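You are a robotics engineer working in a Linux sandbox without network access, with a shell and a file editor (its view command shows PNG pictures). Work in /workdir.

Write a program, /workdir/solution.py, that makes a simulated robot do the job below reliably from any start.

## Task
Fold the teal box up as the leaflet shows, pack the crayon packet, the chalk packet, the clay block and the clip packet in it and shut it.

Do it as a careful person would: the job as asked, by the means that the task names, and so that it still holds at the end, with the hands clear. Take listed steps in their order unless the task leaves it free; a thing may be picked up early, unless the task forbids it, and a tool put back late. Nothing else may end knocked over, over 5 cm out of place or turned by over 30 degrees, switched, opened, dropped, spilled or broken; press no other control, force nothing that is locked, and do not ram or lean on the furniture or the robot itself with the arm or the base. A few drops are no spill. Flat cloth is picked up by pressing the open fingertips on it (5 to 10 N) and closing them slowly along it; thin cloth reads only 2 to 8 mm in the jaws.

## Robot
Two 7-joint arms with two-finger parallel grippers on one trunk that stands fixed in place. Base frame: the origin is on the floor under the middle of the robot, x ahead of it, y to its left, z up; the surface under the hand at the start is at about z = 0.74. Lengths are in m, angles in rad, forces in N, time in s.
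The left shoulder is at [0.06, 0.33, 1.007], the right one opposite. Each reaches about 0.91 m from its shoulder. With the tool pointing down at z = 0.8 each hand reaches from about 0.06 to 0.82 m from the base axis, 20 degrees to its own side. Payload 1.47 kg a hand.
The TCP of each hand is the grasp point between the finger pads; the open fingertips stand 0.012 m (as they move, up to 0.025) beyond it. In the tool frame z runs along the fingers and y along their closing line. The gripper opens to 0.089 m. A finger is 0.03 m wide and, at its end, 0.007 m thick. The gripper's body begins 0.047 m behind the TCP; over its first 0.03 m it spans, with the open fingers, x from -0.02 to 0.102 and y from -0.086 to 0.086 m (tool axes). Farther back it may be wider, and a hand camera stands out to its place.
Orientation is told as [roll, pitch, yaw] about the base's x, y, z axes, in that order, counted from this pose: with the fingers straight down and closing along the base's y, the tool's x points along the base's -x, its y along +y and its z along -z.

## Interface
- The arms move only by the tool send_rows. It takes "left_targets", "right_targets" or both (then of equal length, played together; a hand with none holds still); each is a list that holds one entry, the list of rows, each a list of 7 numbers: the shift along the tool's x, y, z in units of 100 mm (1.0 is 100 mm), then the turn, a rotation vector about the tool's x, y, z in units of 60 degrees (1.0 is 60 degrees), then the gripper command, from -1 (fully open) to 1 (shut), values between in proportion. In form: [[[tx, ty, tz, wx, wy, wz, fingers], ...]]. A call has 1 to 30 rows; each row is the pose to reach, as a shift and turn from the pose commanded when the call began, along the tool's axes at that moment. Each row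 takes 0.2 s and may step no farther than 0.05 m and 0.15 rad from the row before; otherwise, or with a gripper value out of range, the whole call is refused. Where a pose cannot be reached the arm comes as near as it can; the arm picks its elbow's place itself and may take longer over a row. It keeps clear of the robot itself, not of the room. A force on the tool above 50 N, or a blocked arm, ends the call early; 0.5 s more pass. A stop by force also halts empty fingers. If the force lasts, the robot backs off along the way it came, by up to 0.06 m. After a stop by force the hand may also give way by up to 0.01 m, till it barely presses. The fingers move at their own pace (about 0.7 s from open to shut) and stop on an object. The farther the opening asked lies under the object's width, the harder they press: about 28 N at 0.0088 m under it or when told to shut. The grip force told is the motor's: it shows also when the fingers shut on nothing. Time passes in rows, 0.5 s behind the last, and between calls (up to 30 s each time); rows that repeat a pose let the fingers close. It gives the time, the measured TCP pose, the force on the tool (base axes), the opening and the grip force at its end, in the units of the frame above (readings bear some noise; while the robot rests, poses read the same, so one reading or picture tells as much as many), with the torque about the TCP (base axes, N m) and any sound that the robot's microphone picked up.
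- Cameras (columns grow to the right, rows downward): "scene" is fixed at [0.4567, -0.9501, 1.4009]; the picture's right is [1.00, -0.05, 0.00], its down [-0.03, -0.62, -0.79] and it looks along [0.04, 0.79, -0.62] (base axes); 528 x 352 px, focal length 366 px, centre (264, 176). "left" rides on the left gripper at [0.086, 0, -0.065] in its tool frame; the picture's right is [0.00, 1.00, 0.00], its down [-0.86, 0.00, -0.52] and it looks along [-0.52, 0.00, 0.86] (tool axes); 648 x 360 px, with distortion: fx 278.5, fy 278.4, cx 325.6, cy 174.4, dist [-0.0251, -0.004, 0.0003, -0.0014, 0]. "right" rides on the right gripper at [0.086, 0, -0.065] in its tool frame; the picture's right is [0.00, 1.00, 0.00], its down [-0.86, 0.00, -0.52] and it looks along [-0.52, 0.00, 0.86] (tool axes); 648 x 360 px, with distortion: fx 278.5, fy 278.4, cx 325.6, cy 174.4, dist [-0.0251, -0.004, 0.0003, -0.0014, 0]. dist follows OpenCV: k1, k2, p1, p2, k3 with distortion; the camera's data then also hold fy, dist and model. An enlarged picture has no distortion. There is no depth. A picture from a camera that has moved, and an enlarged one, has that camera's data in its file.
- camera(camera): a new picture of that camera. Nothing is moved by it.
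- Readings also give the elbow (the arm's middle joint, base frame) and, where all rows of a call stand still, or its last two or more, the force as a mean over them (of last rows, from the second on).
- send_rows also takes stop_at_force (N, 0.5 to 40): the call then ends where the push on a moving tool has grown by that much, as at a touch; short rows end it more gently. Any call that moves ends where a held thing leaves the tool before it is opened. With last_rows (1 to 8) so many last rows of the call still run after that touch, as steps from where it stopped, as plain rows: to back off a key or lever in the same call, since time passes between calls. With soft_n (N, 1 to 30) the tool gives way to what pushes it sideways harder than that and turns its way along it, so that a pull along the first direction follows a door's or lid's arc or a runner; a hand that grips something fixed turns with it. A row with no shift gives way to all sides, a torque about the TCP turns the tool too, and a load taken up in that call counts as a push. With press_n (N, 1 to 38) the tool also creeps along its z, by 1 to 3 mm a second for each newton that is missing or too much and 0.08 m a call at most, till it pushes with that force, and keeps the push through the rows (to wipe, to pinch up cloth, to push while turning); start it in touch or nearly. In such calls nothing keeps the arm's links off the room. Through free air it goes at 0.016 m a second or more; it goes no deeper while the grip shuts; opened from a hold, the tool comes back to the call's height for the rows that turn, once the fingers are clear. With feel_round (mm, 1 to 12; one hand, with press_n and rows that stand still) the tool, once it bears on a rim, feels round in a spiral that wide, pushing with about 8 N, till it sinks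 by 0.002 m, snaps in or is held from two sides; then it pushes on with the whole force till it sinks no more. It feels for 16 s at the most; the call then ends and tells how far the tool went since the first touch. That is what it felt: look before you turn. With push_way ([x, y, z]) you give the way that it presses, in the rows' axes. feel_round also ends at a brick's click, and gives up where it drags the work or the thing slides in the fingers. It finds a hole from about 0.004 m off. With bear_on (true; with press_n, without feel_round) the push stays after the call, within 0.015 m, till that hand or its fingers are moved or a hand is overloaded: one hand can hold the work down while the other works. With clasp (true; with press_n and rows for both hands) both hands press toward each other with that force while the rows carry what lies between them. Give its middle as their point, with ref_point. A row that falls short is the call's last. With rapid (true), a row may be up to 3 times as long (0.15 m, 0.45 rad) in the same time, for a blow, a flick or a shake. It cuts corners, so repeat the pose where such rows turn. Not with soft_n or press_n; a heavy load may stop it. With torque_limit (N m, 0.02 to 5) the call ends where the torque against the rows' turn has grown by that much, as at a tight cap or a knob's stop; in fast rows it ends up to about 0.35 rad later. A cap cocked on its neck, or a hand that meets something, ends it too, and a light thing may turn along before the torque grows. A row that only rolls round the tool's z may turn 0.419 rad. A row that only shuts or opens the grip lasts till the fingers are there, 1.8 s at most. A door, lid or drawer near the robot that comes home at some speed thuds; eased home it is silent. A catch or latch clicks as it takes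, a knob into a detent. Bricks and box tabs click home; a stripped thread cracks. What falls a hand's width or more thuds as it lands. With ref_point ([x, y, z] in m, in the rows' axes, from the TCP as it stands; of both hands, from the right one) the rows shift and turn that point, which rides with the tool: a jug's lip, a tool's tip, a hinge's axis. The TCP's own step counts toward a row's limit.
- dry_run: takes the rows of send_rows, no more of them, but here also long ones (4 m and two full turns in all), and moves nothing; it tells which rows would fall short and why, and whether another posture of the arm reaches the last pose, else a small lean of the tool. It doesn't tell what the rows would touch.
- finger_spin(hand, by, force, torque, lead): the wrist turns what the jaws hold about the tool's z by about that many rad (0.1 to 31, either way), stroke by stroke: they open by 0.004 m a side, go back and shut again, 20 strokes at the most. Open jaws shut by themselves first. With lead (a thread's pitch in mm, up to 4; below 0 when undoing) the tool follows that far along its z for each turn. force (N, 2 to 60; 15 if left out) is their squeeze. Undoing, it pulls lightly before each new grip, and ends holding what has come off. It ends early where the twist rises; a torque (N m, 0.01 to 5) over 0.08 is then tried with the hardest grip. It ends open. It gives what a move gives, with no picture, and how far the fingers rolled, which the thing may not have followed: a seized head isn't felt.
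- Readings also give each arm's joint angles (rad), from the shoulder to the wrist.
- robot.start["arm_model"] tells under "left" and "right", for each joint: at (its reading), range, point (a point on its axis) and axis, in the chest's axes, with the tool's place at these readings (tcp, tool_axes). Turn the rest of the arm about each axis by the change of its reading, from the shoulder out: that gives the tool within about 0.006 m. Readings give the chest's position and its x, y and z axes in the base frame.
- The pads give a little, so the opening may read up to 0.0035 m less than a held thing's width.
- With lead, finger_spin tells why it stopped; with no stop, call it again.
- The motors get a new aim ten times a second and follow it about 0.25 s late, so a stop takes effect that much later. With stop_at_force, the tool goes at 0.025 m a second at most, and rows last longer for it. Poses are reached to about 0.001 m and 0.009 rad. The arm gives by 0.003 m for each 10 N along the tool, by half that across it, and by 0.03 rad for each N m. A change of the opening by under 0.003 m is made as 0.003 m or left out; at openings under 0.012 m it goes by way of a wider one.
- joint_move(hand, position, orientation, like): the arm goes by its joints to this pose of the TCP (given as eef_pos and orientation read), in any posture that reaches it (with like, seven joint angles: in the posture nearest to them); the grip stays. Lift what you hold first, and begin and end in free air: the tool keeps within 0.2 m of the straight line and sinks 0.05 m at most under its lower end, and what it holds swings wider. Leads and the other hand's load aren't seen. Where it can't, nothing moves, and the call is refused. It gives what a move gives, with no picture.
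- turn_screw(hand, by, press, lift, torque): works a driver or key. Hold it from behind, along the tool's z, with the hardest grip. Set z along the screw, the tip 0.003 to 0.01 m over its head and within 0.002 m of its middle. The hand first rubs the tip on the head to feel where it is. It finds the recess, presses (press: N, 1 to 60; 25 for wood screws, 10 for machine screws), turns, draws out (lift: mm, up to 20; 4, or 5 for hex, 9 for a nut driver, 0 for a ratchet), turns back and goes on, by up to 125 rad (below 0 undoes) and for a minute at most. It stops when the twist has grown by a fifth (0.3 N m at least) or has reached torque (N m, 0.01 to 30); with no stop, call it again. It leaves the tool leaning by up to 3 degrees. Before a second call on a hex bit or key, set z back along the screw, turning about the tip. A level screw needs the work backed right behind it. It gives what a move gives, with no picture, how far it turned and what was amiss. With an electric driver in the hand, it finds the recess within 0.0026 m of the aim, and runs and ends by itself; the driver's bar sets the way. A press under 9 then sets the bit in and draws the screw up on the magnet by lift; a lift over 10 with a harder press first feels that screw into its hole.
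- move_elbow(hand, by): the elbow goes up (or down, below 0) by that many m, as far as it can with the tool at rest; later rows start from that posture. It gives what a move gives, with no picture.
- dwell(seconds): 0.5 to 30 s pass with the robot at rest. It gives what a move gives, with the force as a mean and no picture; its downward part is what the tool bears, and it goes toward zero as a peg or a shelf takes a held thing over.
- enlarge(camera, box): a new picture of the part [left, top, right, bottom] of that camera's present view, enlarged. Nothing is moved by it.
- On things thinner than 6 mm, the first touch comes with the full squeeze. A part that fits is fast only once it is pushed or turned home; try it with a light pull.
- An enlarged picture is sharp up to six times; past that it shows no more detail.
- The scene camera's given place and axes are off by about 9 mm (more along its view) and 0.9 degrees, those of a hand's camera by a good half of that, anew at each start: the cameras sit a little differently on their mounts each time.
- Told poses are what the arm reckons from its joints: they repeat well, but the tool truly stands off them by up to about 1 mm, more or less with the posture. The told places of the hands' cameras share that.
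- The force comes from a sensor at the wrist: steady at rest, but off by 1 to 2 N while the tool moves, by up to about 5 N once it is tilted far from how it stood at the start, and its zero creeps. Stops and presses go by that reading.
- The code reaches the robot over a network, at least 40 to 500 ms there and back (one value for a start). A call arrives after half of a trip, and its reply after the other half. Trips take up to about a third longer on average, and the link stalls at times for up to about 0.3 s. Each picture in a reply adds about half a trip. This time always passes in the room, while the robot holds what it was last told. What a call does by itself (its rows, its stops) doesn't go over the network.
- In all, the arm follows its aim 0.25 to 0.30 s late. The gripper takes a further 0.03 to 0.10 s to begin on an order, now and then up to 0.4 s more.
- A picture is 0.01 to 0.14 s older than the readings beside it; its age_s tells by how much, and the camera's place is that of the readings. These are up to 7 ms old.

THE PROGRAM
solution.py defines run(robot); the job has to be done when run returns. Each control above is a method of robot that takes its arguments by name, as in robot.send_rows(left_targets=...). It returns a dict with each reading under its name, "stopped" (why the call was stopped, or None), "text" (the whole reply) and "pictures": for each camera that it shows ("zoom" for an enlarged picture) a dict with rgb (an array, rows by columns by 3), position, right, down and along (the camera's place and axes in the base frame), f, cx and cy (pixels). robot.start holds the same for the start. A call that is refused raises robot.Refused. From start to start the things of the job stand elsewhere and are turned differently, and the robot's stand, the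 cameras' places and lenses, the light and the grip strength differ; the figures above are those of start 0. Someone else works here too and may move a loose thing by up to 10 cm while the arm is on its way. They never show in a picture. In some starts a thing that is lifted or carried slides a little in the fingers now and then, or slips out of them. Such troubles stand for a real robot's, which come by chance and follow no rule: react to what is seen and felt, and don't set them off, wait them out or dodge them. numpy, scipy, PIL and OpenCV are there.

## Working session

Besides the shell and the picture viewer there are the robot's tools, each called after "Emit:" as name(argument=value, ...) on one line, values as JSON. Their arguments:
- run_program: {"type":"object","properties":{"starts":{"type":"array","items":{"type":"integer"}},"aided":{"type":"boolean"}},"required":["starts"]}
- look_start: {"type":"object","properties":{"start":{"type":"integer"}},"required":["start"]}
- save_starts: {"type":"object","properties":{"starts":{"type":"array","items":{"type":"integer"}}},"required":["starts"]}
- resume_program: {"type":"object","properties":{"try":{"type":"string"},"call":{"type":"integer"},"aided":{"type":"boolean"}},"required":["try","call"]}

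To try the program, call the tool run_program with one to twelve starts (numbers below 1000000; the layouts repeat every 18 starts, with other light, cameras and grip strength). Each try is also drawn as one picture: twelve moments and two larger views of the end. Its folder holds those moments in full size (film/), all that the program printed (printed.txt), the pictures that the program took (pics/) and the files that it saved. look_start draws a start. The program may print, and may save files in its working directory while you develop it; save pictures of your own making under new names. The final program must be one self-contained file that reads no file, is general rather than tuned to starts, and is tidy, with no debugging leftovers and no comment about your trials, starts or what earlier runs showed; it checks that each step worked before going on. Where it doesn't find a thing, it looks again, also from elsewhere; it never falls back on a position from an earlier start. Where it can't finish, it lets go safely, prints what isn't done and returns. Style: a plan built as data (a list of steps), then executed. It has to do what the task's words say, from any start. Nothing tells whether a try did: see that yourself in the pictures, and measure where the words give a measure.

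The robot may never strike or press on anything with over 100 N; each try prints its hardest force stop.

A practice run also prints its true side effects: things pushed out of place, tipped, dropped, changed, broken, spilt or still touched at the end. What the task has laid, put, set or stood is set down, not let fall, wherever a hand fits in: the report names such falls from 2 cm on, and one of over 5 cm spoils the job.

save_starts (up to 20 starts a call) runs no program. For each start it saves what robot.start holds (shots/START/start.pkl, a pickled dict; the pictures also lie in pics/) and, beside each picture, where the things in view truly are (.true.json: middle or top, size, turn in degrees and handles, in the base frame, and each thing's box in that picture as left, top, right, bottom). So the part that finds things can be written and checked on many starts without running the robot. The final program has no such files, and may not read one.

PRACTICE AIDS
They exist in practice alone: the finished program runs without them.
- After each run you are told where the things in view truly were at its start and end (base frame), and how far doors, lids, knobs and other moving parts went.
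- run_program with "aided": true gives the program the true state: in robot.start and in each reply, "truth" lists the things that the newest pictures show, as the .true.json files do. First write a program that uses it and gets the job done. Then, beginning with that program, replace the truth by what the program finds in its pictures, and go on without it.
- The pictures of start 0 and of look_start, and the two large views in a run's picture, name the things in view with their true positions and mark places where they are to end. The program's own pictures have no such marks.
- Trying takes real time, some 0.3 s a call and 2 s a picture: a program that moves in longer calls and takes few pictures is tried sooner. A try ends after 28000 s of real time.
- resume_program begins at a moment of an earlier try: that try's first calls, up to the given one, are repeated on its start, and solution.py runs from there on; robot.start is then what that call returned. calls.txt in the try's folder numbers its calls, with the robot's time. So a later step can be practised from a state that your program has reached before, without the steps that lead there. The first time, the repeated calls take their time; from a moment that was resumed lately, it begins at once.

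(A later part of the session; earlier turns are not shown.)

```bash
cd /workdir && cat src/e_pack.py; cat lg.sh build.py
```

```text
    # ------------------------------------------------------------ packing

    def is_packed(self, packet, seen):
        corners = (np.mgrid[:2, :2, :1].reshape(3, -1).T - (0.5, 0.5, 0)) * packet.size
        inside = self.in_box(carry(frame(turn(Z, seen.yaw), seen.foot), corners))[:, :2]
        off_slot = np.linalg.norm(inside.mean(axis=0) - packet.slot)
        return seen.miss < 2.5 and off_slot < 6 and (np.abs(inside + (0, 2)) < (88, 68)).all()

    @staticmethod
    def above_packet(packet, seen, height):
        """The pose with the fingertips `height` above what the packet lies on."""
        camera = heading(wrapped(seen.yaw + 17, 180) - 17)
        return frame(aim(camera), seen.foot + (height + tip(packet.size[1])[2]) * Z)

    def find_packet(self, packet):
        """Looks for a packet from high up, then from close by until it is seen to lie still."""
        hand = "left"
        vantages = [frame(aim(U, -31 * U), OVERVIEW[hand]), self.at(aim(U), (40, 20, 200)),
                    frame(aim(-V), (520, 150, 1020)), frame(aim(V), (520, 200, 1020))]
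        for vantage in vantages:
            self.arms.travel(hand, vantage, OPEN, height=150)
            seen = sight_packet(self.view(hand), packet)
            for _ in range(3):
                if seen is None:
                    break
                self.arms.travel(hand, self.above_packet(packet, seen, 80), OPEN)
                before, seen = seen, sight_packet(self.view(hand), packet)
                if seen and seen.miss < 2.5 and np.linalg.norm(seen.foot - before.foot) < 25:
                    return seen
        raise Failed("the packet was not found")

    def pick(self, packet, seen):
        hand, width = "left", packet.size[1]
        self.arms.travel(hand, self.above_packet(packet, seen, 35), width + 12, height=90)
        if not self.arms.move(hand, [(self.above_packet(packet, seen, 3), width + 12)], speed=60, stop_at_force=4):
            if self.arms.pose(hand)[2, 3] > self.above_packet(packet, seen, 10)[2, 3]:
                raise Failed("a finger landed on something")
        self.carried = (packet, seen)
        self.arms.grip(hand, width - 10)
        self.check_grip()

    def check_grip(self):
        if abs(self.arms.width("left") - self.carried[0].size[1] + 1) > 4:
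            self.carried = None
            raise Failed("the packet is not in the fingers")

    def set_down(self, bottom):
        """Lowers the packet until it stands, at the lowest to the pose `bottom`, and lets it go."""
        hand, width = "left", self.carried[0].size[1]
        self.follow(hand, [(shifted(bottom, 30 * Z), width - 10)], speed=80, stop_at_force=4)
        self.arms.move(hand, [(bottom, width - 10)], speed=40, stop_at_force=4)
        self.arms.grip(hand, width + 7)
        self.carried = None
        self.follow(hand, [(shifted(bottom, 85 * Z), width + 7), (shifted(bottom, 105 * Z), OPEN)], speed=120)

    def pack(self, name):
        """Takes a packet from where it lies and sets it down at its place in the box."""
        hand, packet = "left", PACKETS[name]
        width = packet.size[1]

        def over(spot, height):
            """The pose with the packet's underside `height` above the box's floor."""
            return self.at(aim(U), (*spot, CARD + 3 + height), tip(width))

        seen = self.find_packet(packet)
        if self.is_packed(packet, seen):
            return
        self.pick(packet, seen)
        hover = over((0, 140), CARRY)
        self.arms.travel(hand, hover, width - 10, height=hover[2, 3] - TABLE)
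        self.check_grip()
        self.look("right")
        self.check_home()
        held = sight_packet(self.view(hand), packet, TABLE + CARD + CARRY)
        slipped = (held.foot - hover[:3, 3]) @ hover[:3, 0] if held and held.miss < 2.5 else 0
        spot = np.subtract(packet.slot, (np.clip(slipped, -25, 25), 0))
        self.follow(hand, [(over(spot, CARRY), width - 10)], speed=120)
        self.check_grip()
        self.set_down(over(spot, -3))
        seen = sight_packet(self.view(hand), packet, TABLE + CARD)
        if seen is None or not self.is_packed(packet, seen):
            raise Failed(f"the {name} does not lie at its place")

    # ------------------------------------------------------------ shutting

    def shut(self):
        """The right hand brings the lid over and down while the left one stays the box and tucks the flap in."""
        tucker = aim(V, 25 * V)

        def left(v, z):
            return self.at(tucker, (0, v, z), flank(tucker, -V, 60)), 60

        def right(angle, reach=84, extra=(0, 0, 0)):
            """The front finger bears on the lid; at the end the rear one stands behind the back wall."""
            axes = aim(U, -np.interp(angle, (120, 159, 167, 176, 181), (40, 28, 20, 12, 7)) * V)
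            thickness = np.interp(angle, (120, 150), (FINGER_END, 0))
            return self.at(axes, self.on_lid(angle, reach) + extra, pad(axes, V, OPEN, thickness)), OPEN

        self.begin(BACK, LID_STATES.values())
        self.stand_by("left")
        self.look("left")
        if not self.is_shut():
            self.check_home()
            start = min(45, self.box.angles["back wall"] + self.box.angles["lid"]) - 8
            self.arms.travel("left", *left(100, 70))
            self.follow("left", [left(94, 24), left(89, 24)], speed=60, stop_at_force=8)
            self.arms.travel("right", *right(start, 134, -45 * V), height=260)
            self.follow("right", [right(angle, 134) for angle in np.linspace(start, 92, 8)], speed=100)
            path = [right(angle, np.interp(angle, (92, 112), (134, 84))) for angle in np.linspace(92, 159, 11)]
            self.follow("right", path, speed=60, rest=1, stop_at_force=15)
            self.follow("left", [left(112, 34), left(112, 98), left(100, 101)], speed=100)
            self.follow("left", [left(82, 88), left(67, 82)], speed=40, rest=1, stop_at_force=15)
            if not self.arms.move_both({"left": [left(71, 70)], "right": [right(167)]}, speed=20, rest=1,
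                                       stop_at_force=15):
                raise Failed("the flap did not go in")
            self.follow("left", [left(112, 70)], speed=60)
            self.follow("right", [right(angle) for angle in (171, 176)], speed=30, stop_at_force=15)
            self.arms.move("right", [right(181), right(183.5)], speed=30, rest=10, stop_at_force=15)
            self.arms.nudge("right", self.way(60 * Z - 8 * V), speed=80)
            self.stand_by(*HANDS)
            self.box.angles["flap"] = 86
            self.look("left", LID_STATES["shut"])
            if not self.is_shut():
                raise Failed("the lid did not stay down")

    def is_shut(self):
        return self.box.angles["back wall"] > 80 and self.box.angles["back wall"] + self.box.angles["lid"] > 175

    # ------------------------------------------------------------ after trouble

    def let_go(self):
        """Puts a carried packet back, and takes the hands off the card and up."""
        if self.carried:
            packet, seen = self.carried
            self.arms.travel("left", self.above_packet(packet, seen, CARRY), packet.size[1] - 10, height=100)
            self.set_down(self.above_packet(packet, seen, 0))
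        for hand in HANDS:
            if hand not in self.arms.pressing:
                self.arms.grip(hand, min(OPEN, max(24, self.arms.width(hand) + 6)))
                self.arms.nudge(hand, max(0, TABLE + 120 - self.arms.aimed[hand][2, 3]) * Z, speed=100)
        self.release()
        self.arms.nudge("left", 100 * V + max(0, TABLE + 120 - self.arms.aimed["left"][2, 3]) * Z, speed=100)

    def recover(self):
        """Finds the box again, and gives it room while it is still being folded."""
        if self.table:
            self.table = TableMap(self.find_box().values(), self.box)
        if self.room:
            self.make_room(self.room)


# ---------------------------------------------------------------- the plan

Step = namedtuple("Step", "goal action thing hold", defaults=(None, None))
HOLD_FOR_BACK_EARS = Hold("left", (20, 122), 30 * V, 60)
HOLD_FOR_FRONT = Hold("right", (0, -55), -25 * V, 30, -V)
PLAN = [
    Step("find the blank", Job.survey),
    Step("slide the blank clear", Job.make_room, ROOM_FOR_FRONT),
    Step("fold the right side up", Job.crease, "right side", Hold("left", (55, 50), 25 * V)),
    Step("fold the left side up", Job.crease, "left side", Hold("left", (-45, 50), 25 * V)),
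    Step("fold the left back ear in", Job.twist_ear, "left back ear", HOLD_FOR_BACK_EARS),
    Step("fold the right back ear in", Job.twist_ear, "right back ear", HOLD_FOR_BACK_EARS),
    Step("fold the left front ear in", Job.twist_ear, "left front ear", Hold("left", (-80, 190), 35 * V, 10)),
    Step("fold the right front ear in", Job.twist_ear, "right front ear", Hold("left", (85, 190), 35 * V, 10)),
    Step("fold the front wall up", Job.raise_front, None, HOLD_FOR_FRONT),
    Step("roll the inner wall down", Job.roll_front, None, HOLD_FOR_FRONT),
    Step("slide the lid clear", Job.make_room, ROOM_FOR_WING),
    Step("fold the left wing", Job.crease, "left wing", Hold("left", (-45, -185), 25 * V)),
    Step("slide the box within reach", Job.make_room, ROOM_FOR_LID),
    Step("fold the right wing", Job.crease, "right wing", Hold("left", (50, -175), 35 * V)),
    Step("fold the flap", Job.crease, "flap", Hold("left", (0, -180), 25 * V, 0, U)),
    Step("fold the back wall up", Job.raise_back, None, Hold("left", (0, 30), 22 * V, 40)),
    *(Step(f"pack the {name}", Job.pack, name) for name in PACKETS),
    Step("shut the lid", Job.shut),
]
ATTEMPTS = 4


def perform(job, step):
    if step.hold:
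        job.hold(step.hold)
    step.action(job, *([] if step.thing is None else [step.thing]))


def achieve(job, step):
    """Performs a step; after trouble it lets go, looks anew and tries again. Tells whether it worked."""
    for attempt in range(ATTEMPTS):
        try:
            if attempt:
                job.recover()
            perform(job, step)
            return True
        except (Failed, job.robot.Refused) as trouble:
            print(f"Could not {step.goal}: {trouble}")
        try:
            job.let_go()
        except (Failed, job.robot.Refused) as trouble:
            print(f"Could not let go: {trouble}")
    return False


def run(robot):
    job = Job(robot)
    for index, step in enumerate(PLAN):
        if not achieve(job, step):
            print("Not done:", ", ".join(rest.goal for rest in PLAN[index:]))
            return
    print("The box is folded, packed and shut.")
#!/bin/bash
# lg.sh RUN [FROM TO]: short log, or the full log between two times
if [ -z "$2" ]; then grep -E "FAILED|BADLOOK|out of reach|50 N|short" runs/$1/log.txt | cut -c1-150; grep STEP runs/$1/log.txt | awk '{printf "%s@%s ", $3, $1}'; echo
else awk -v a=$2 -v b=$3 '$1>=a && $1<=b' runs/$1/log.txt | grep -vE "_go_on|held thing|release:" | cut -c1-150; fi
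"""build.py [final] | build.py FIRST LAST [RUN]  -> solution.py"""
import sys,json,glob,re
parts=[open('/workdir/src/'+f).read().strip('\n') for f in('a_base.py','b_vision.py','b2_table.py','c_arms.py','d_job.py','e_pack.py')]
src='\n\n\n'.join(parts[:5])+'\n\n'+parts[5]+'\n'
if sys.argv[1]!='final':
    first,last=int(sys.argv[1]),int(sys.argv[2]); state=None
    if len(sys.argv)>3:
        d=glob.glob(f'/workdir/runs/{sys.argv[3]}')[0]
        i,t,state=[s for s in map(json.loads,open(d+'/states.txt')) if s[0]==first][-1]
        calls=[l for l in open(d+'/calls.txt')]
        print('state time',t); 
        for l in calls:
            m=re.findall(r'(\d+\.\d+) s',l) or re.findall(r'(\d+\.\d+)',l)
            if m and abs(float(m[0])-t)<0.35: print(l.strip()[:100])
    src+=open('/workdir/dev.py').read().replace('__FIRST__',str(first)).replace('__LAST__',str(last)).replace('__STATE__',repr(state)).replace('__FILE__','True')
open('/workdir/solution.py','w').write(src)
import os
if os.environ.get('PROBE'): open('/workdir/solution.py','a').write('\n'+open(os.environ['PROBE']).read())
```

```bash
cd /workdir && cat src/b_vision.py src/b2_table.py
```

```text
# ---------------------------------------------------------------- the box as hinged panels

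CARD = 3.0


class Panel:
    """A convex piece of card, described where it lies in the flat blank."""

    def __init__(self, outline, parent=None, hinge=(0, 0), outward=U):
        self.parent, self.outward = parent, outward
        self.hinge = np.array([*hinge, CARD / 2])
        self.corners = cv2.convexHull(np.float32(outline))[:, 0].astype(float)
        self.length = max((self.corners - hinge) @ outward[:2])
        faces, limits, samples = [Z, -Z], [CARD, 0.0], []
        for first, second in zip(self.corners, np.roll(self.corners, -1, axis=0)):
            along = np.append(unit(second - first), 0)
            faces.append(np.cross(along, Z))
            limits.append(faces[-1][:2] @ first)
            count = int(np.linalg.norm(second - first) / 5)
            for part in (np.arange(count) + 0.5) / max(count, 1):
                for height, face in ((CARD, Z), (0.0, -Z)):
                    samples.append([np.append(first + part * (second - first), height), along, faces[-1], face])
        self.faces, self.limits, self.samples = np.array(faces), np.array(limits), np.array(samples)

    def bent(self, angle):
        axes = turn(np.cross(self.outward, Z), angle)
        return frame(axes, self.hinge - axes @ self.hinge)

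    def is_hit(self, eye, rays):
        slope = rays @ self.faces.T
        distance = (self.limits - self.faces @ eye) / np.where(slope == 0, 1e-12, slope)
        return np.where(slope < 0, distance, 0).max(axis=1) < np.where(slope < 0, np.inf, distance).min(axis=1)


def make_panels():
    def strip(*half):
        return [(sign * u, v) for u, v in half for sign in (1, -1)]

    panels = {
        "base": Panel(strip((101.5, 86.5), (101.5, -86.5))),
        "front wall": Panel(strip((101.5, 86.5), (101.5, 139.6)), "base", (0, 86.5), V),
        "wall top": Panel(strip((98.6, 139.6), (98.6, 146.6)), "front wall", (0, 139.6), V),
        "inner wall": Panel(strip((98.6, 146.6), (95.6, 196.5)), "wall top", (0, 146.6), V),
        "back wall": Panel(strip((101.5, -86.5), (101.5, -139.6)), "base", (0, -86.5), -V),
        "lid": Panel(strip((97, -139.6), (97, -302)), "back wall", (0, -139.6), -V),
        "flap": Panel(strip((91.5, -302), (79.5, -346)), "lid", (0, -302), -V),
    }
    wing = [(97, -147), (106, -149), (116, -155), (128, -170), (140.8, -196), (140.8, -278), (97, -295)]
    ear = [(104.5, 83.2), (152, 83.2), (152, 121.7), (142, 142.2), (104.5, 142.2)]
    for side, su in (("left", 1), ("right", -1)):
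        wall = [(su * u, v) for u in (101.5, 154.3) for v in (83.2, -83.2)]
        panels[f"{side} side"] = Panel(wall, "base", (su * 101.5, 0), su * U)
        panels[f"{side} wing"] = Panel([(su * u, v) for u, v in wing], "lid", (su * 97, -220), su * U)
        tab = [(su * u, v) for u, v in ((37, 196.5), (73, 196.5), (71, 199.3), (39, 199.3))]
        panels[f"{side} tab"] = Panel(tab, "inner wall", (0, 196.5), V)
        for end, sv in (("front", 1), ("back", -1)):
            panels[f"{side} {end} ear"] = Panel([(su * u, sv * v) for u, v in ear], f"{side} side",
                                                (su * 101.5, sv * 83.2), sv * V)
    return panels


PANELS = make_panels()


class Box:
    """Where the box lies (x, y, yaw) and how far each panel is folded."""

    def __init__(self, place, angles=None):
        self.place = np.array(place, float)
        self.angles = dict(angles or dict.fromkeys(PANELS, 0.0))
        self.error = np.inf

    def folded(self, angles):
        return Box(self.place, {**self.angles, **angles})

    def distance(self, place):
        """How far the box's corners lie from where they would at another place."""
        return np.linalg.norm(self.place[:2] - place[:2]) + 3 * abs(wrapped(self.place[2] - place[2]))

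    @property
    def pose(self):
        return table_frame(*self.place)

    def panel_poses(self):
        poses = {None: self.pose}
        for name, panel in PANELS.items():
            poses[name] = poses[panel.parent] @ panel.bent(self.angles[name])
        return poses

    def hits(self, view, pixels):
        """For each panel, which of the pixels it covers."""
        rays, poses = view.rays(pixels), self.panel_poses()
        inverses = (np.linalg.inv(poses[name]) for name in PANELS)
        return np.array([panel.is_hit(carry(inverse, view.pose[:3, 3]), rays @ inverse[:3, :3].T)
                         for panel, inverse in zip(PANELS.values(), inverses)])

    def covers(self, view, pixels):
        return self.hits(view, pixels).any(axis=0)

    def silhouette(self, view):
        """Points where the printed faces end in the picture: (panel, flat point, pixel, outward normal)."""
        poses, found = self.panel_poses(), []
        for index, (name, panel) in enumerate(PANELS.items()):
            point, along, outward, face = panel.samples.transpose(1, 0, 2)
            sight = carry(np.linalg.inv(poses[name]), view.pose[:3, 3]) - point
            pixel, ahead, beyond = (view.project(carry(poses[name], point + step)) for step in (0, along, outward))
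            keep = ((sight * face).sum(1) > 0.15 * np.linalg.norm(sight, axis=1)) & view.shows(pixel, 5)
            normal = (ahead - pixel)[keep] @ [[0, 1], [-1, 0]]
            normal *= np.sign((normal * (beyond - pixel)[keep]).sum(1, keepdims=True))
            normal /= np.linalg.norm(normal, axis=1, keepdims=True) + 1e-12
            found.append((np.full(keep.sum(), index), point[keep], pixel[keep], normal))
        index, point, pixel, normal = (np.concatenate(part) for part in zip(*found))
        others = self.hits(view, pixel + 0.5 * normal)
        others[index, np.arange(len(index))] = False
        free = ~others.any(axis=0) & ~self.covers(view, pixel + 6 * normal)
        return index[free], point[free], pixel[free], normal[free]


# ---------------------------------------------------------------- pictures

WOOD = np.array([140.0, 120.0, 88.0])


class Mount:
    """Corrects a camera's told place: by a shift and a turn on its hand, and by a shift in the room."""

    def __init__(self):
        self.on_hand, self.in_room = np.zeros(6), np.zeros(3)

    def correct(self, told):
        swing = Rotation.from_rotvec(self.on_hand[3:], degrees=True).as_matrix()
        return shifted(told, self.in_room) @ frame(swing, self.on_hand[:3])


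class View:
    """A hand camera's picture, freed of distortion and of its colour cast."""

    def __init__(self, picture, mount):
        self.focal = np.array([picture["f"], picture.get("fy", picture["f"])])
        self.centre = np.array([picture["cx"], picture["cy"]])
        lens = np.array([[self.focal[0], 0, self.centre[0]], [0, self.focal[1], self.centre[1]], [0, 0, 1]])
        rgb = cv2.undistort(np.ascontiguousarray(picture["rgb"][..., :3]), lens,
                            np.array(picture.get("dist", np.zeros(5)), float))
        self.rgb = cv2.GaussianBlur(np.float32(rgb), (0, 0), 0.8)
        axes = Rotation.from_matrix(np.column_stack([picture[key] for key in ("right", "down", "along")]))
        self.told = frame(axes.as_matrix(), 1000 * np.array(picture["position"]))
        self.mount = mount
        brown = self.rgb[self._brown()]
        if len(brown) > 4000 and np.percentile(brown[:, 1], 95) > 80:
            self.rgb *= WOOD / np.median(brown[brown[:, 1] > 0.75 * np.percentile(brown[:, 1], 95)], axis=0)
        red, green, blue = self.rgb.transpose(2, 0, 1)
        self.tint = (green + blue) / 2 - red
        self.teal = (red < 0.75 * green - 3) & (blue > 0.72 * green) & (blue < 1.3 * green)
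        self.wood = self._brown()
        self.table = self.wood | self._brown(darkest=24, palest=0.76)
        self.dark = (self.rgb.max(axis=2) < 55) & ~self.teal

    def _brown(self, darkest=45, palest=0.85):
        red, green, blue = self.rgb.transpose(2, 0, 1)
        return (red > green) & (red < 1.45 * green) & (blue < palest * green) & (blue > green / 2) & (green > darkest)

    @property
    def pose(self):
        return self.mount.correct(self.told)

    def project(self, points):
        local = carry(np.linalg.inv(self.pose), points)
        return self.centre + self.focal * local[..., :2] / np.maximum(local[..., 2:], 1e-3)

    def rays(self, pixels):
        return np.column_stack([(pixels - self.centre) / self.focal, np.ones(len(pixels))]) @ self.pose[:3, :3].T

    def on_level(self, pixels, height):
        rays, eye = self.rays(pixels), self.pose[:3, 3]
        return eye + rays * ((height - eye[2]) / np.minimum(rays[:, 2], -0.05))[:, None]

    def shows(self, pixels, margin=0):
        return ((pixels >= margin) & (pixels <= np.array(self.teal.shape[::-1]) - 1 - margin)).all(axis=-1)

    @staticmethod
    def read(layer, pixels):
        return ndimage.map_coordinates(np.float32(layer), [pixels[..., 1], pixels[..., 0]], order=1)

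    def grid(self, step):
        rows, columns = np.mgrid[step // 2:self.teal.shape[0]:step, step // 2:self.teal.shape[1]:step]
        return np.column_stack([columns.ravel(), rows.ravel()]), rows.shape


def largest_patch(mask):
    labels, count = ndimage.label(mask)
    return labels == 1 + np.argmax(np.bincount(labels.ravel())[1:]) if count else mask


def find_edges(view, pixel, normal, reach):
    """How far along each normal the card ends and the table begins; NaN where that is not seen."""
    steps, half = np.arange(-reach - 3, reach + 3.1, 0.5), 6
    line = pixel[:, None] + steps[:, None] * normal[:, None]
    tint, teal, wood = (view.read(layer, line) for layer in (view.tint, view.teal, view.table))
    valid = (teal[:, :-2 * half] > 0.9) & (wood[:, 2 * half:] > 0.9)
    drop = (tint[:, half - 2:-half - 2] - tint[:, half + 2:tint.shape[1] - half + 2]) * valid
    best = np.argmax(drop / (1 + np.abs(steps[half:-half]) / (2 * reach)), axis=1)
    window = np.take_along_axis(tint, best[:, None] + np.arange(2 * half + 1), axis=1)
    share = (window - window[:, -1:]) / np.maximum(window[:, :1] - window[:, -1:], 1)
    return np.where(drop.max(axis=1) > 6, steps[best] + 0.5 * (share.sum(axis=1) - 0.5), np.nan)


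def fit_box(box, views, doubt, reaches, slack=20.0, mount=None):
    """Lays the box's outline on the edges in the views, and returns the box that fits.

    `doubt` names the angles that may be off, and by how much; `slack` does so for the place.
    A `mount` that is given is corrected along the way.
    """
    names = list(doubt)
    prior = np.concatenate([box.place, [box.angles[name] for name in names], [0] * 6 if mount else []])
    spread = np.concatenate([[slack, slack, slack / 4], list(doubt.values()), [6] * 3 + [0.7] * 3 if mount else []])

    def unpack(values):
        if mount:
            mount.on_hand = values[-6:]
        return Box(values[:3], {**box.angles, **dict(zip(names, values[3:]))})

    def misses(values, edges):
        poses = unpack(values).panel_poses()
        stack = np.array([poses[name] for name in PANELS])
        gaps = []
        for view, index, point, seen, normal in edges:
            placed = np.einsum("nij,nj->ni", stack[index, :3, :3], point) + stack[index, :3, 3]
            gaps.append(((view.project(placed) - seen) * normal).sum(axis=1))
        return np.concatenate(gaps)

    values = prior
    for reach in reaches:
        edges = []
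        for view in views:
            index, point, pixel, normal = unpack(values).silhouette(view)
            offset = find_edges(view, pixel, normal, reach)
            seen = np.isfinite(offset)
            edges.append((view, index[seen], point[seen], (pixel + offset[:, None] * normal)[seen], normal[seen]))
        gaps = misses(values, edges)
        slopes = np.column_stack([(misses(values + 0.01 * step, edges) - gaps) / 0.01 for step in np.eye(len(values))])
        for scale in (reach, reach / 2, reach / 3, reach / 4):
            weights = 0.3 / (1 + (gaps / scale) ** 2)
            firmness = slopes.T @ (weights[:, None] * slopes) + np.diag(spread ** -2.0)
            values = values - np.linalg.solve(firmness, slopes.T @ (weights * gaps) + (values - prior) / spread ** 2)
            gaps = misses(values, edges)
    fitted = unpack(values)
    fitted.error = (np.sqrt(np.diag(np.linalg.inv(firmness)))[:3] * (1, 1, 3)).max()
    fitted.count = len(gaps)  # DEV
    return fitted


def mismatch(box, view):
    """The area in mm2 where the picture shows table in place of the box, or more card beside it."""
    pixels, shape = view.grid(4)
    covered = box.covers(view, pixels).reshape(shape)
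    teal, wood = (layer[pixels[:, 1], pixels[:, 0]].reshape(shape) for layer in (view.teal, view.wood))
    joined = ndimage.binary_propagation(teal & covered, mask=teal)
    wrong = ndimage.binary_opening(covered & wood, np.ones((3, 3)))
    extras, count = ndimage.label(ndimage.binary_opening(joined & ~covered, np.ones((2, 2))))
    for extra in (extras == index + 1 for index in range(count)):
        around = ndimage.binary_dilation(extra, iterations=3) & ~teal
        if wood[around].sum() > 0.3 * around.sum():    # the teal drawings on the leaflet lie on white
            wrong |= extra
    depth = carry(np.linalg.inv(view.pose), view.on_level(pixels[wrong.ravel()], TABLE))[:, 2]
    return ((4 * np.minimum(depth, 450) / view.focal[0]) ** 2).sum()


def search_box(angles, view, yaws):
    """The place at which a box folded like this best covers the largest teal patch of a view from above."""
    pixels, shape = view.grid(8)
    patch = largest_patch(ndimage.binary_opening(view.teal, iterations=2))[pixels[:, 1], pixels[:, 0]]
    if patch.sum() < 30:
        return None
    known = patch | view.wood[pixels[:, 1], pixels[:, 0]]
    ground = view.on_level(pixels, TABLE)[:, :2]
    trials = []
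    for yaw in yaws:
        box = Box([*ground[patch].mean(axis=0), yaw], angles)
        for _ in range(4):
            covered = box.covers(view, pixels) & known
            overlap = (covered & patch).sum() / (covered | patch).sum()
            trials.append((overlap, Box(box.place, angles)))
            box.place[:2] += ground[patch].mean(axis=0) - ground[covered].mean(axis=0) if covered.any() else 0
    return max(trials, key=lambda trial: trial[0])[1]
# ---------------------------------------------------------------- the table and the packets

class TableMap:
    """Where the table's near edge runs, and how far each spot lies from the things that stand on it."""

    CELL = 4
    CORNER = np.array([100.0, -900.0])

    def __init__(self, views, box):
        cells = np.moveaxis(np.mgrid[:230, :360], 0, -1)
        ground = np.concatenate([self.CORNER + self.CELL * cells, np.full((230, 360, 1), TABLE)], axis=-1)
        top, free, taken = np.zeros((3, 230, 360), bool)
        for view in views:
            pixels = view.project(ground)
            lit_wood = view.wood & (view.rgb[..., 1] > 0.65 * WOOD[1])
            lit, wood, dark = (view.read(layer, pixels) > 0.5 for layer in (lit_wood, view.table, view.dark))
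            covered = box.covers(view, pixels.reshape(-1, 2)).reshape(wood.shape)
            top |= lit
            free |= wood | ndimage.binary_dilation(covered, iterations=3)
            taken |= view.shows(pixels, 3) & ~dark
        free = largest_patch(ndimage.binary_opening(ndimage.binary_closing(free), iterations=2))
        top = ndimage.binary_opening(top, iterations=3)
        self.edge = np.percentile(ground[top.argmax(axis=0), 0, 0][top.any(axis=0)], 25)
        self.things = ndimage.binary_opening(taken & ~free & (ground[..., 0] > self.edge + 16), iterations=2)
        self.to_things = self.CELL * (ndimage.distance_transform_edt(~self.things)
                                      - ndimage.distance_transform_edt(self.things))

    def clearance(self, points):
        cells = np.moveaxis((points - self.CORNER) / self.CELL, -1, 0)
        return ndimage.map_coordinates(self.to_things, cells, order=1, mode="nearest")

    def trouble(self, places, room, margin=0):
        """By how many mm a box at these places lacks room, table under it, or the arms' reach."""
        def laid(points):
            spots = (places[:, :1] + 1j * places[:, 1:2]
                     + np.exp(1j * np.radians(places[:, 2:])) * (np.asarray(points, float)[:, :2] @ [1, 1j]))
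            return np.stack([spots.real, spots.imag], axis=-1)

        def past_limits(hand, spots):
            return np.linalg.norm(laid(spots) - SHOULDER[hand][:2], axis=-1) - np.array(spots)[:, 2]

        outline = np.concatenate([np.linspace(a, b, 9) for a, b in zip(room.outline, np.roll(room.outline, 1, 0))])
        crowded = margin - self.clearance(laid(np.concatenate([outline, 0.6 * outline]))).min(axis=1)
        overhang = margin + self.edge - laid([(-105, 90), (-105, -90), (-80, -300)])[..., 0].min(axis=1)
        far = margin + past_limits("left", room.left_reaches).max(axis=1)
        near = margin - past_limits("right", room.right_reaches).min(axis=1)
        askew = 2 * np.maximum(-8 - wrapped(places[:, 2]), wrapped(places[:, 2]) - room.most_yaw)
        return np.maximum([2 * crowded, overhang, far, near, askew], 0).sum(axis=0)

    def best_place(self, room):
        places = np.mgrid[350:571:5, -330:-69:5, -8:17:4].reshape(3, -1).T.astype(float)
        unease = (((places - (470, -110, 0)) / (30, 60, 5)) ** 2).sum(axis=1)
        return places[np.argmin(self.trouble(places, room) + 0.5 * self.trouble(places, room, 10) + unease)]


Packet = namedtuple("Packet", "size hue hue_span pale slot")
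PACKETS = {
    "crayon packet": Packet((90, 52, 16), 50, 8, 0.42, (-37, 31)),
    "chalk packet": Packet((82, 44, 20), 225, 20, 0.17, (-42, -38)),
    "clay block": Packet((75, 40, 18), 0, 14, 0.17, (43, -38)),
    "clip packet": Packet((60, 40, 18), 125, 24, 0.11, (48, 31)),
}
BOARD = 9.0
Sighting = namedtuple("Sighting", "foot yaw miss")


def packet_patch(view, packet, level):
    """The pixels of a packet's colour that lie together."""
    hue, saturation, value = cv2.cvtColor(view.rgb / 255, cv2.COLOR_RGB2HSV).transpose(2, 0, 1)
    coloured = (np.abs(wrapped(hue - packet.hue)) < packet.hue_span) & (saturation * value > 0.05)
    seeds = ndimage.binary_opening(coloured & (saturation > packet.pale + 0.07), iterations=2)
    pixels = np.argwhere(seeds)[:, ::-1]
    ground = view.on_level(pixels, level + packet.size[2])
    on_table = np.linalg.norm(ground[:, :2] - (550, 0), axis=1) < 520
    seeds[pixels[~on_table, 1], pixels[~on_table, 0]] = False
    if not seeds.any():
        return seeds
    middle = view.on_level(np.argwhere(largest_patch(seeds))[:, ::-1], level + packet.size[2]).mean(axis=0)
    apart = np.linalg.norm(ground - middle, axis=1) > packet.size[0]
    seeds[pixels[apart, 1], pixels[apart, 0]] = False
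    return ndimage.binary_dilation(seeds, iterations=12,
                                   mask=ndimage.binary_opening(coloured & (saturation > packet.pale)))


def sight_packet(view, packet, level=None):
    """Fits the packet's outline to its colour. Gives the middle of its underside and its turn, or None."""
    patch = packet_patch(view, packet, level or TABLE + BOARD)
    if patch.sum() < 120:
        return None
    if level is None:
        ring = ndimage.binary_dilation(patch, iterations=8) & ~ndimage.binary_dilation(patch, iterations=4)
        level = TABLE + (CARD if view.teal[ring].mean() > 0.4 else 0 if view.wood[ring].mean() > 0.55 else BOARD)
    rim = np.argwhere(patch & ~ndimage.binary_erosion(patch))[:, ::-1].astype(float)

    def beyond(points, corners):
        hull = corners[cv2.convexHull(np.float32(corners), returnPoints=False)[:, 0]]
        normals = (np.roll(hull, -1, axis=0) - hull) @ [[0, -1], [1, 0]]
        normals /= np.linalg.norm(normals, axis=1, keepdims=True) + 1e-9
        return (points @ normals.T - (hull * normals).sum(axis=1)).max(axis=1)

    rim = rim[(beyond(rim, rim) > -1.5) & view.shows(rim, 4)]
    if len(rim) < 30:
        return None
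    block = (np.mgrid[:2, :2, :2].reshape(3, -1).T - (0.5, 0.5, 0)) * packet.size

    def misses(values):
        x, y, yaw, swell = values
        corners = view.project(carry(frame(turn(Z, yaw), (x, y, level)), block))
        return np.append(beyond(rim, corners) - swell, 3 * swell)

    middle, _, angle = cv2.minAreaRect(np.float32(view.on_level(rim, level + 0.7 * packet.size[2])[:, :2]))
    fit = min((least_squares(misses, [*middle, angle + quarter, 0], loss="soft_l1", f_scale=0.7, diff_step=1e-5)
               for quarter in (0, 90)), key=lambda result: result.cost)
    miss = np.percentile(np.abs(fit.fun), 75) + max(0, abs(fit.x[3]) - 1.5)
    return Sighting(np.append(fit.x[:2], level), fit.x[2], miss)
```

```bash
cd /workdir && cat dev.py; ./lg.sh 051_start32 645 765 | head -90; cat runs/051_start32/printed.txt | tail -20; ls runs/051_start32
```

```text
# ================================================================ development wrapper
import json as _json, sys as _sys, traceback as _tb
_FIRST, _LAST, _STATE = __FIRST__, __LAST__, __STATE__
_log = open('log.txt', 'w', buffering=1) if __FILE__ else _sys.stdout
_T = {'t': 0, 'truth': {}, 'job': None, 'n': 0, 'p': 0}
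_short = lambda n: ''.join(w[0] for w in n.replace('teal box ', '').replace('lid wing', 'wing').replace('lid flap', 'flap').split())
def _say(*a): print('%4.0f' % _T['t'], *a, file=_log)
def _r(a, k=1): return ' '.join('%.*f' % (k, x) for x in np.ravel(a))
def _wrap_robot(robot):
    class R:
        start, Refused = robot.start, robot.Refused
        def __getattr__(s, name):
            def call(**kw):
                r = getattr(robot, name)(**kw); _T['t'] = r.get('time_s', _T['t']); _T['n'] += 1; _T['p'] += name == 'camera'
                if 'truth' in r:
                    _T['truth'].update({t['name']: t for t in r['truth']})
                extra = [l for l in r['text'].split('\n') if 'heard' in l or 'stopped' in l or 'short' in l]
                if extra and 'held thing' in extra[0]: extra = ['held thing ' + extra[0][8:30]] + extra[1:]
                if extra: _say('    >>', ' | '.join(extra)[:150])
                return r
            return call
    return R()
def _angles():
    a = {_short(n): t['now'] for n, t in _T['truth'].items() if 'now' in t}; old = _T.get('shown', {})
    ch = {k: v for k, v in a.items() if abs(v - old.get(k, 0)) >= 2}; _T['shown'] = {**old, **ch}
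    return ' '.join('%s%.0f' % kv for kv in ch.items())
_mb = Arms.move_both
def _move_both(s, paths, **kw):
    ok = _mb(s, paths, **kw); job = _T['job']; f = _sys._getframe(1); names = []
    while f and len(names) < 3:
        if f.f_code.co_name not in ('move', 'follow', 'nudge', 'grip'): names.append('%s:%d' % (f.f_code.co_name, f.f_lineno))
        f = f.f_back
    for h in paths:
        off = np.linalg.norm(s.pose(h)[:3, 3] - s.aimed[h][:3, 3]); F = s.force(h)
        if job.box is not None and (not names[0].startswith('travel') or off > 3):
            _say('  ', names[0], h[0], _r(job.in_box(carry(s.pose(h), tip(s.width(h))))), 'w%.1f' % s.width(h), 'F', _r(job.box.pose[:3, :3].T @ F, 0), 'off%.0f' % off if off > 3 else '', '' if ok else 'STOP', _angles())
    return ok
Arms.move_both = _move_both
_fits = Job.fits
def _fits2(s, box, view, leeway=1):
    ok = _fits(s, box, view, leeway)
    if box is not None and (not ok or box is not _T.get('lastbox')):
        _T['lastbox'] = box
        b = _T['truth'].get('teal box'); tr = {_short(n): t['now'] for n, t in _T['truth'].items() if 'now' in t}
        e = _r([box.place[0] - 1000 * b['centre'][0], box.place[1] - 1000 * b['centre'][1], wrapped(box.place[2] - b['yaw'] - 180)]) if b else ''
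        d = ' '.join('%s%.0f' % (_short(n), box.angles[n]) + ('/%.0f' % tr[_short(n)] if _short(n) in tr else '') for n in s.doubt
                     if abs(box.angles[n] - (s.box.angles[n] if s.box else 0)) > 1.5 or abs(box.angles[n] - tr.get(_short(n), box.angles[n])) > 4)
        _say(' LOOK' if ok else ' BADLOOK', '#%d' % _T['p'], _r(box.place), '|', e, '| e%.2f n%d m%.0f' % (box.error, box.count, mismatch(box, view)), d)
    return ok
Job.fits = _fits2
_sp = sight_packet
def sight_packet(view, packet, level=None):
    g = _sp(view, packet, level); n = [k for k in PACKETS if PACKETS[k] is packet][0]; t = _T['truth'].get(n)
    _say(' SIGHT #%d' % _T['p'], n[:5], None if g is None else _r(g.foot) + ' y%.0f m%.1f' % (g.yaw, g.miss), '|',
         _r([*(g.foot - 1000 * np.array(t['centre']) + [0, 0, packet.size[2] / 2]), wrapped(g.yaw - t['yaw'] - 90, 180)]) if g and t else '')
    return g
import base64 as _b64, zlib as _zl
_ROOMS = (ROOM_FOR_FRONT, ROOM_FOR_WING, ROOM_FOR_LID)
def _pack(t): return t and [_b64.b64encode(_zl.compress(np.packbits(t.things).tobytes())).decode(), float(t.edge)]
def _unpack(s):
    if not isinstance(s, list): return None
    a = np.unpackbits(np.frombuffer(_zl.decompress(_b64.b64decode(s[0])), np.uint8)).astype(bool).reshape(230, 360)
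    t = TableMap.__new__(TableMap); t.things = a; t.edge = s[1]; t.to_things = 4 * (ndimage.distance_transform_edt(~a) - ndimage.distance_transform_edt(a)); return t
_view = Job.view
def _view2(s, hand):
    v = _view(s, hand); b = _T['truth'].get('teal box')
    if s.box is not None:
        with open('looks.txt', 'a') as f: print(_json.dumps(dict(n=_T['p'], t=_T['t'], hand=hand, at=v.told[:3, 3].round(1).tolist(), mount=np.r_[v.mount.on_hand, v.mount.in_room].round(3).tolist(), place=s.box.place.round(1).tolist(),
            angles={k: round(float(x), 1) for k, x in s.box.angles.items()}, doubt=s.doubt, states=s.states, step=_T.get('step'),
            truth=b and [1000 * b['centre'][0], 1000 * b['centre'][1], wrapped(b['yaw'] + 180)],
            now={n[9:].replace('lid wing', 'wing').replace('lid flap', 'flap'): t['now'] for n, t in _T['truth'].items() if 'now' in t})), file=f)
    return v
Job.view = _view2
_perform = perform
def _state(job):
    return dict(mounts={h: np.r_[job.mounts[h].on_hand, job.mounts[h].in_room].round(3).tolist() for h in HANDS}, states=job.states, home=None if job.home is None else job.home.tolist(), clicks=job.arms.clicks, place=job.box.place.round(2).tolist(), angles={k: round(float(v), 1) for k, v in job.box.angles.items()},
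                doubt=job.doubt, held=None if job.held is None else [i for i, s in enumerate(_ALL) if s.hold is job.held][0],
                room=None if job.room is None else [r is job.room for r in _ROOMS].index(True), table=_pack(job.table),
                pressing={h: [p.round(5).tolist() for p in v] for h, v in job.arms.pressing.items()},
                aimed={h: job.arms.aimed[h].round(6).tolist() for h in HANDS}, opening={h: float(job.arms.opening[h]) for h in HANDS})
def perform(job, step):
    i = [k for k, s in enumerate(_ALL) if s is step][0]
    if _T['job'] is None and _STATE:
        S = _STATE; job.box = Box(S['place'], S['angles']); job.doubt = S['doubt']; job.states = S['states']; job.home = S['home'] and np.array(S['home']); job.arms.clicks = S['clicks']; job.held = None if S['held'] is None else _ALL[S['held']].hold
        job.room = None if S['room'] is None else _ROOMS[S['room']]; job.table = _unpack(S.get('table'))
        for h in HANDS: job.mounts[h].on_hand = np.array(S['mounts'][h][:6]); job.mounts[h].in_room = np.array(S['mounts'][h][6:]); job.arms.aimed[h] = np.array(S['aimed'][h]); job.arms.opening[h] = S['opening'][h]
        job.arms.pressing = {h: tuple(np.array(p) for p in v) for h, v in S['pressing'].items()}
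    _T['job'] = job; _T['step'] = i
    _say('STEP', i, step.goal, '#%d' % _T['n'])
    if job.table is None and i >= 1:
        job.release(); job.table = 1; job.table = TableMap(job.find_box().values(), job.box)
    try:
        _perform(job, step)
    except Exception as e:
        _say('FAILED', i, repr(e)); raise
    if __FILE__:
        with open('states.txt', 'a') as f: print(_json.dumps([i + 1, _T['t'], _state(job)]), file=f)
_ALL = list(PLAN); PLAN[:] = _ALL[_FIRST:_LAST]
_run = run
def run(robot):
    _T['t'] = robot.start.get('time_s', 0)
    _run(_wrap_robot(robot))
 647  LOOK #52 489.3 -106.4 360.7 | -1.7 -1.4 -0.3 | e0.41 n188 m0 bw35/36 l3/2
 647 STEP 16 pack the crayon packet #311
 649  SIGHT #53 crayo 492.2 220.9 749.0 y82 m0.4 | 0.2 -0.1 0.0 -0.4
 653  SIGHT #54 crayo 491.6 221.2 749.0 y82 m0.8 | -0.4 0.2 0.0 -0.4
 656     >> stopped in row 3 (left hand): the force on the tool changed by as much as was asked; the commanded pose now lies on the row's line, as far
 656    pick:1178 l 6.3 327.4 25.0 w63.6 F -0 -1 2  STOP bw36
 656 FAILED 16 Failed('a finger landed on something')
 658    let_go:1282 l 6.4 327.8 26.2 w69.5 F 0 -1 1   
 659    let_go:1283 l 6.4 327.3 100.5 w69.5 F 1 -1 0   
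 661    let_go:1282 r -0.3 -258.1 248.0 w88.7 F -0 0 0   
 661    let_go:1283 r -0.3 -258.1 248.0 w88.7 F -0 0 0   
 663    let_go:1285 l 7.0 427.5 100.9 w69.5 F 1 -0 0   
 671  LOOK #56 490.7 -104.0 360.7 | -0.3 1.0 -0.3 | e0.69 n211 m0 
 678  LOOK #57 490.9 -104.1 360.7 | -0.1 0.9 -0.3 | e0.65 n219 m0 l-0/2
 678 STEP 16 pack the crayon packet #329
 680  SIGHT #58 crayo 522.6 217.3 749.0 y82 m0.4 | -0.4 0.3 0.0 -0.5
 684  SIGHT #59 crayo 522.3 217.2 749.0 y82 m0.8 | -0.7 0.2 0.0 -0.3
 687     >> stopped in row 3 (left hand): the force on the tool changed by as much as was asked; the commanded pose now lies on the row's line, as far
 687    pick:1178 l 34.9 321.2 28.5 w63.6 F 1 -0 1  STOP 
 687 FAILED 16 Failed('a finger landed on something')
 689    let_go:1282 l 35.2 320.9 30.0 w69.5 F 1 -1 0   
 690    let_go:1283 l 35.2 320.7 101.3 w69.5 F 1 -1 0   
 692    let_go:1282 r 0.0 -260.0 247.8 w88.7 F -0 0 0   
 692    let_go:1283 r 0.0 -260.0 247.8 w88.7 F -0 -0 0   
 694    let_go:1285 l 36.7 421.1 102.3 w69.5 F 1 -1 0   
 702  LOOK #61 490.5 -103.9 360.7 | -0.5 1.1 -0.3 | e0.70 n211 m0 l2/2
 709  LOOK #62 491.1 -104.5 360.7 | 0.1 0.5 -0.3 | e0.65 n219 m0 l-0/2
 709 STEP 16 pack the crayon packet #347
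 712  SIGHT #63 crayo 522.1 217.0 749.0 y82 m0.5 | -0.9 0.0 0.0 -0.3
 715  SIGHT #64 crayo 522.4 217.3 749.0 y82 m0.9 | -0.6 0.3 0.0 -0.4
 718     >> stopped in row 3 (left hand): the force on the tool changed by as much as was asked; the commanded pose now lies on the row's line, as far
 718    pick:1178 l 35.0 321.7 28.0 w63.6 F 1 -1 0  STOP 
 718 FAILED 16 Failed('a finger landed on something')
 720    let_go:1282 l 35.0 321.5 29.6 w69.5 F 1 -1 0   
 721    let_go:1283 l 34.9 321.5 101.9 w69.5 F 0 -1 1   
 723    let_go:1282 r -0.3 -259.0 248.0 w88.7 F -0 0 0   
 724    let_go:1283 r -0.3 -259.0 248.1 w88.7 F -0 0 0   
 725    let_go:1285 l 36.2 421.8 101.1 w69.5 F 1 -1 1   
 733  LOOK #66 490.5 -104.1 360.7 | -0.5 0.9 -0.3 | e0.69 n211 m0 l1/2
 740  LOOK #67 491.1 -104.0 360.7 | 0.1 1.0 -0.3 | e0.66 n219 m0 l-0/2
 740 STEP 16 pack the crayon packet #365
 743  SIGHT #68 crayo 522.1 217.0 749.0 y81 m0.5 | -0.9 -0.0 0.0 -0.5
 746  SIGHT #69 crayo 522.2 217.4 749.0 y82 m0.8 | -0.8 0.4 0.0 -0.3
 750     >> stopped in row 3 (left hand): the force on the tool changed by as much as was asked; the commanded pose now lies on the row's line, as far
 750    pick:1178 l 34.4 320.0 21.1 w63.6 F 0 -1 1  STOP 
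 752    pick:1182 l 37.1 320.0 21.0 w52.1 F 2 -1 3 off3  
 755  LOOK #70 491.0 -104.0 360.7 | 0.0 1.0 -0.3 | e0.65 n220 m0 
 755  SIGHT #71 crayo 490.7 30.2 813.0 y2 m8.3 | -0.3 -5.8 10.0 1.1
 758    _play:594 l -37.3 30.4 74.5 w41.6 F 0 -0 0   
 758    pack:1220 l -37.3 30.4 74.5 w41.6 F 0 -0 0   
 758 FAILED 16 Failed('the packet is not in the fingers')
 760    let_go:1282 l -37.3 30.4 75.1 w47.7 F 1 -0 0   
 761    let_go:1283 l -37.5 30.9 96.8 w47.7 F 0 -1 0   
 762    let_go:1282 r -0.6 -260.0 247.4 w88.7 F -0 0 0   
 763    let_go:1283 r -0.6 -260.0 247.4 w88.7 F -0 0 0   
 765    let_go:1285 l -35.9 131.1 97.3 w47.7 F 0 -1 0   
Could not fold the left side up: the left side stands at only 83 degrees
Could not pack the crayon packet: a finger landed on something
Could not pack the crayon packet: a finger landed on something
Could not pack the crayon packet: a finger landed on something
Could not pack the crayon packet: the packet is not in the fingers
Not done: pack the crayon packet, pack the chalk packet, pack the clay block, pack the clip packet, shut the lid
calls.txt
film
film.png
log.txt
looks.txt
pics
printed.txt
solution.py
states.txt
```

```bash
cd /workdir && ls runs/051_start32/pics | sed -n '50,80p' | tr '\n' ' '; cat mont.py
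```

```text
126_right.png 132_right.json 132_right.png 136_right.json 136_right.png 149_right.json 149_right.png 161_right.json 161_right.png 167_right.json 167_right.png 171_right.json 171_right.png 182_right.json 182_right.png 187_right.json 187_right.png 191_right.json 191_right.png 204_right.json 204_right.png 208_left.json 208_left.png 212_left.json 212_left.png 227_left.json 227_left.png 240_left.json 240_left.png 248_left.json 248_left.png import sys
from PIL import Image
def mont(files,out,cols=3,scale=1.0):
    ims=[Image.open(f).convert('RGB') for f in files]
    if scale!=1: ims=[i.resize((int(i.width*scale),int(i.height*scale)),Image.LANCZOS) for i in ims]
    w=max(i.width for i in ims);h=max(i.height for i in ims)
    W=Image.new('RGB',(w*cols,h*((len(ims)+cols-1)//cols)))
    for k,i in enumerate(ims): W.paste(i,((k%cols)*w,(k//cols)*h))
    W.save(out)
if __name__=='__main__':
    mont(sys.argv[4:],sys.argv[1],int(sys.argv[2]),float(sys.argv[3]))
```

```bash
cd /workdir && ls runs/051_start32/pics/*.png | sed -n '55,80p' | xargs -n1 basename | tr '\n' ' '; P=runs/051_start32/pics; python3 mont.py v/m.png 2 1.0 $(ls $P/*_left.png | awk -F/ '{n=substr($NF,1,3)+0; if (n>=311 && n<=335) print}')
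```

```text
357_left.png 359_left.png 361_left.png 370_left.png 372_right.png 376_right.png 378_left.png 380_left.png 389_left.png 391_right.png 394_right.png 397_left.png 399_left.png 408_left.png 410_right.png 413_right.png 415_left.png 417_left.png 423_right.png 424_left.png Traceback (most recent call last):
  File "/workdir/mont.py", line 11, in <module>
    mont(sys.argv[4:],sys.argv[1],int(sys.argv[2]),float(sys.argv[3]))
    ~~~~^^^^^^^^^^^^^^^^^^^^^^^^^^^^^^^^^^^^^^^^^^^^^^^^^^^^^^^^^^^^^^
  File "/workdir/mont.py", line 6, in mont
    w=max(i.width for i in ims);h=max(i.height for i in ims)
ValueError: max() iterable argument is empty
```

View /workdir/v/m.png

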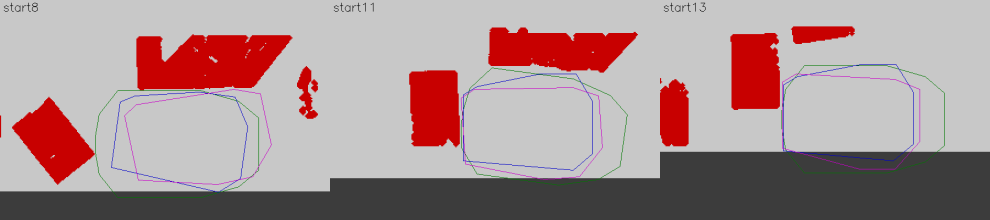

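```bash
cd /workdir && P=runs/051_start32/pics; python3 mont.py v/m.png 2 1.0 $P/359_left.png $P/361_left.png $P/378_left.png $P/380_left.png $P/417_left.png $P/424_left.png
```

```text
(no output)
```

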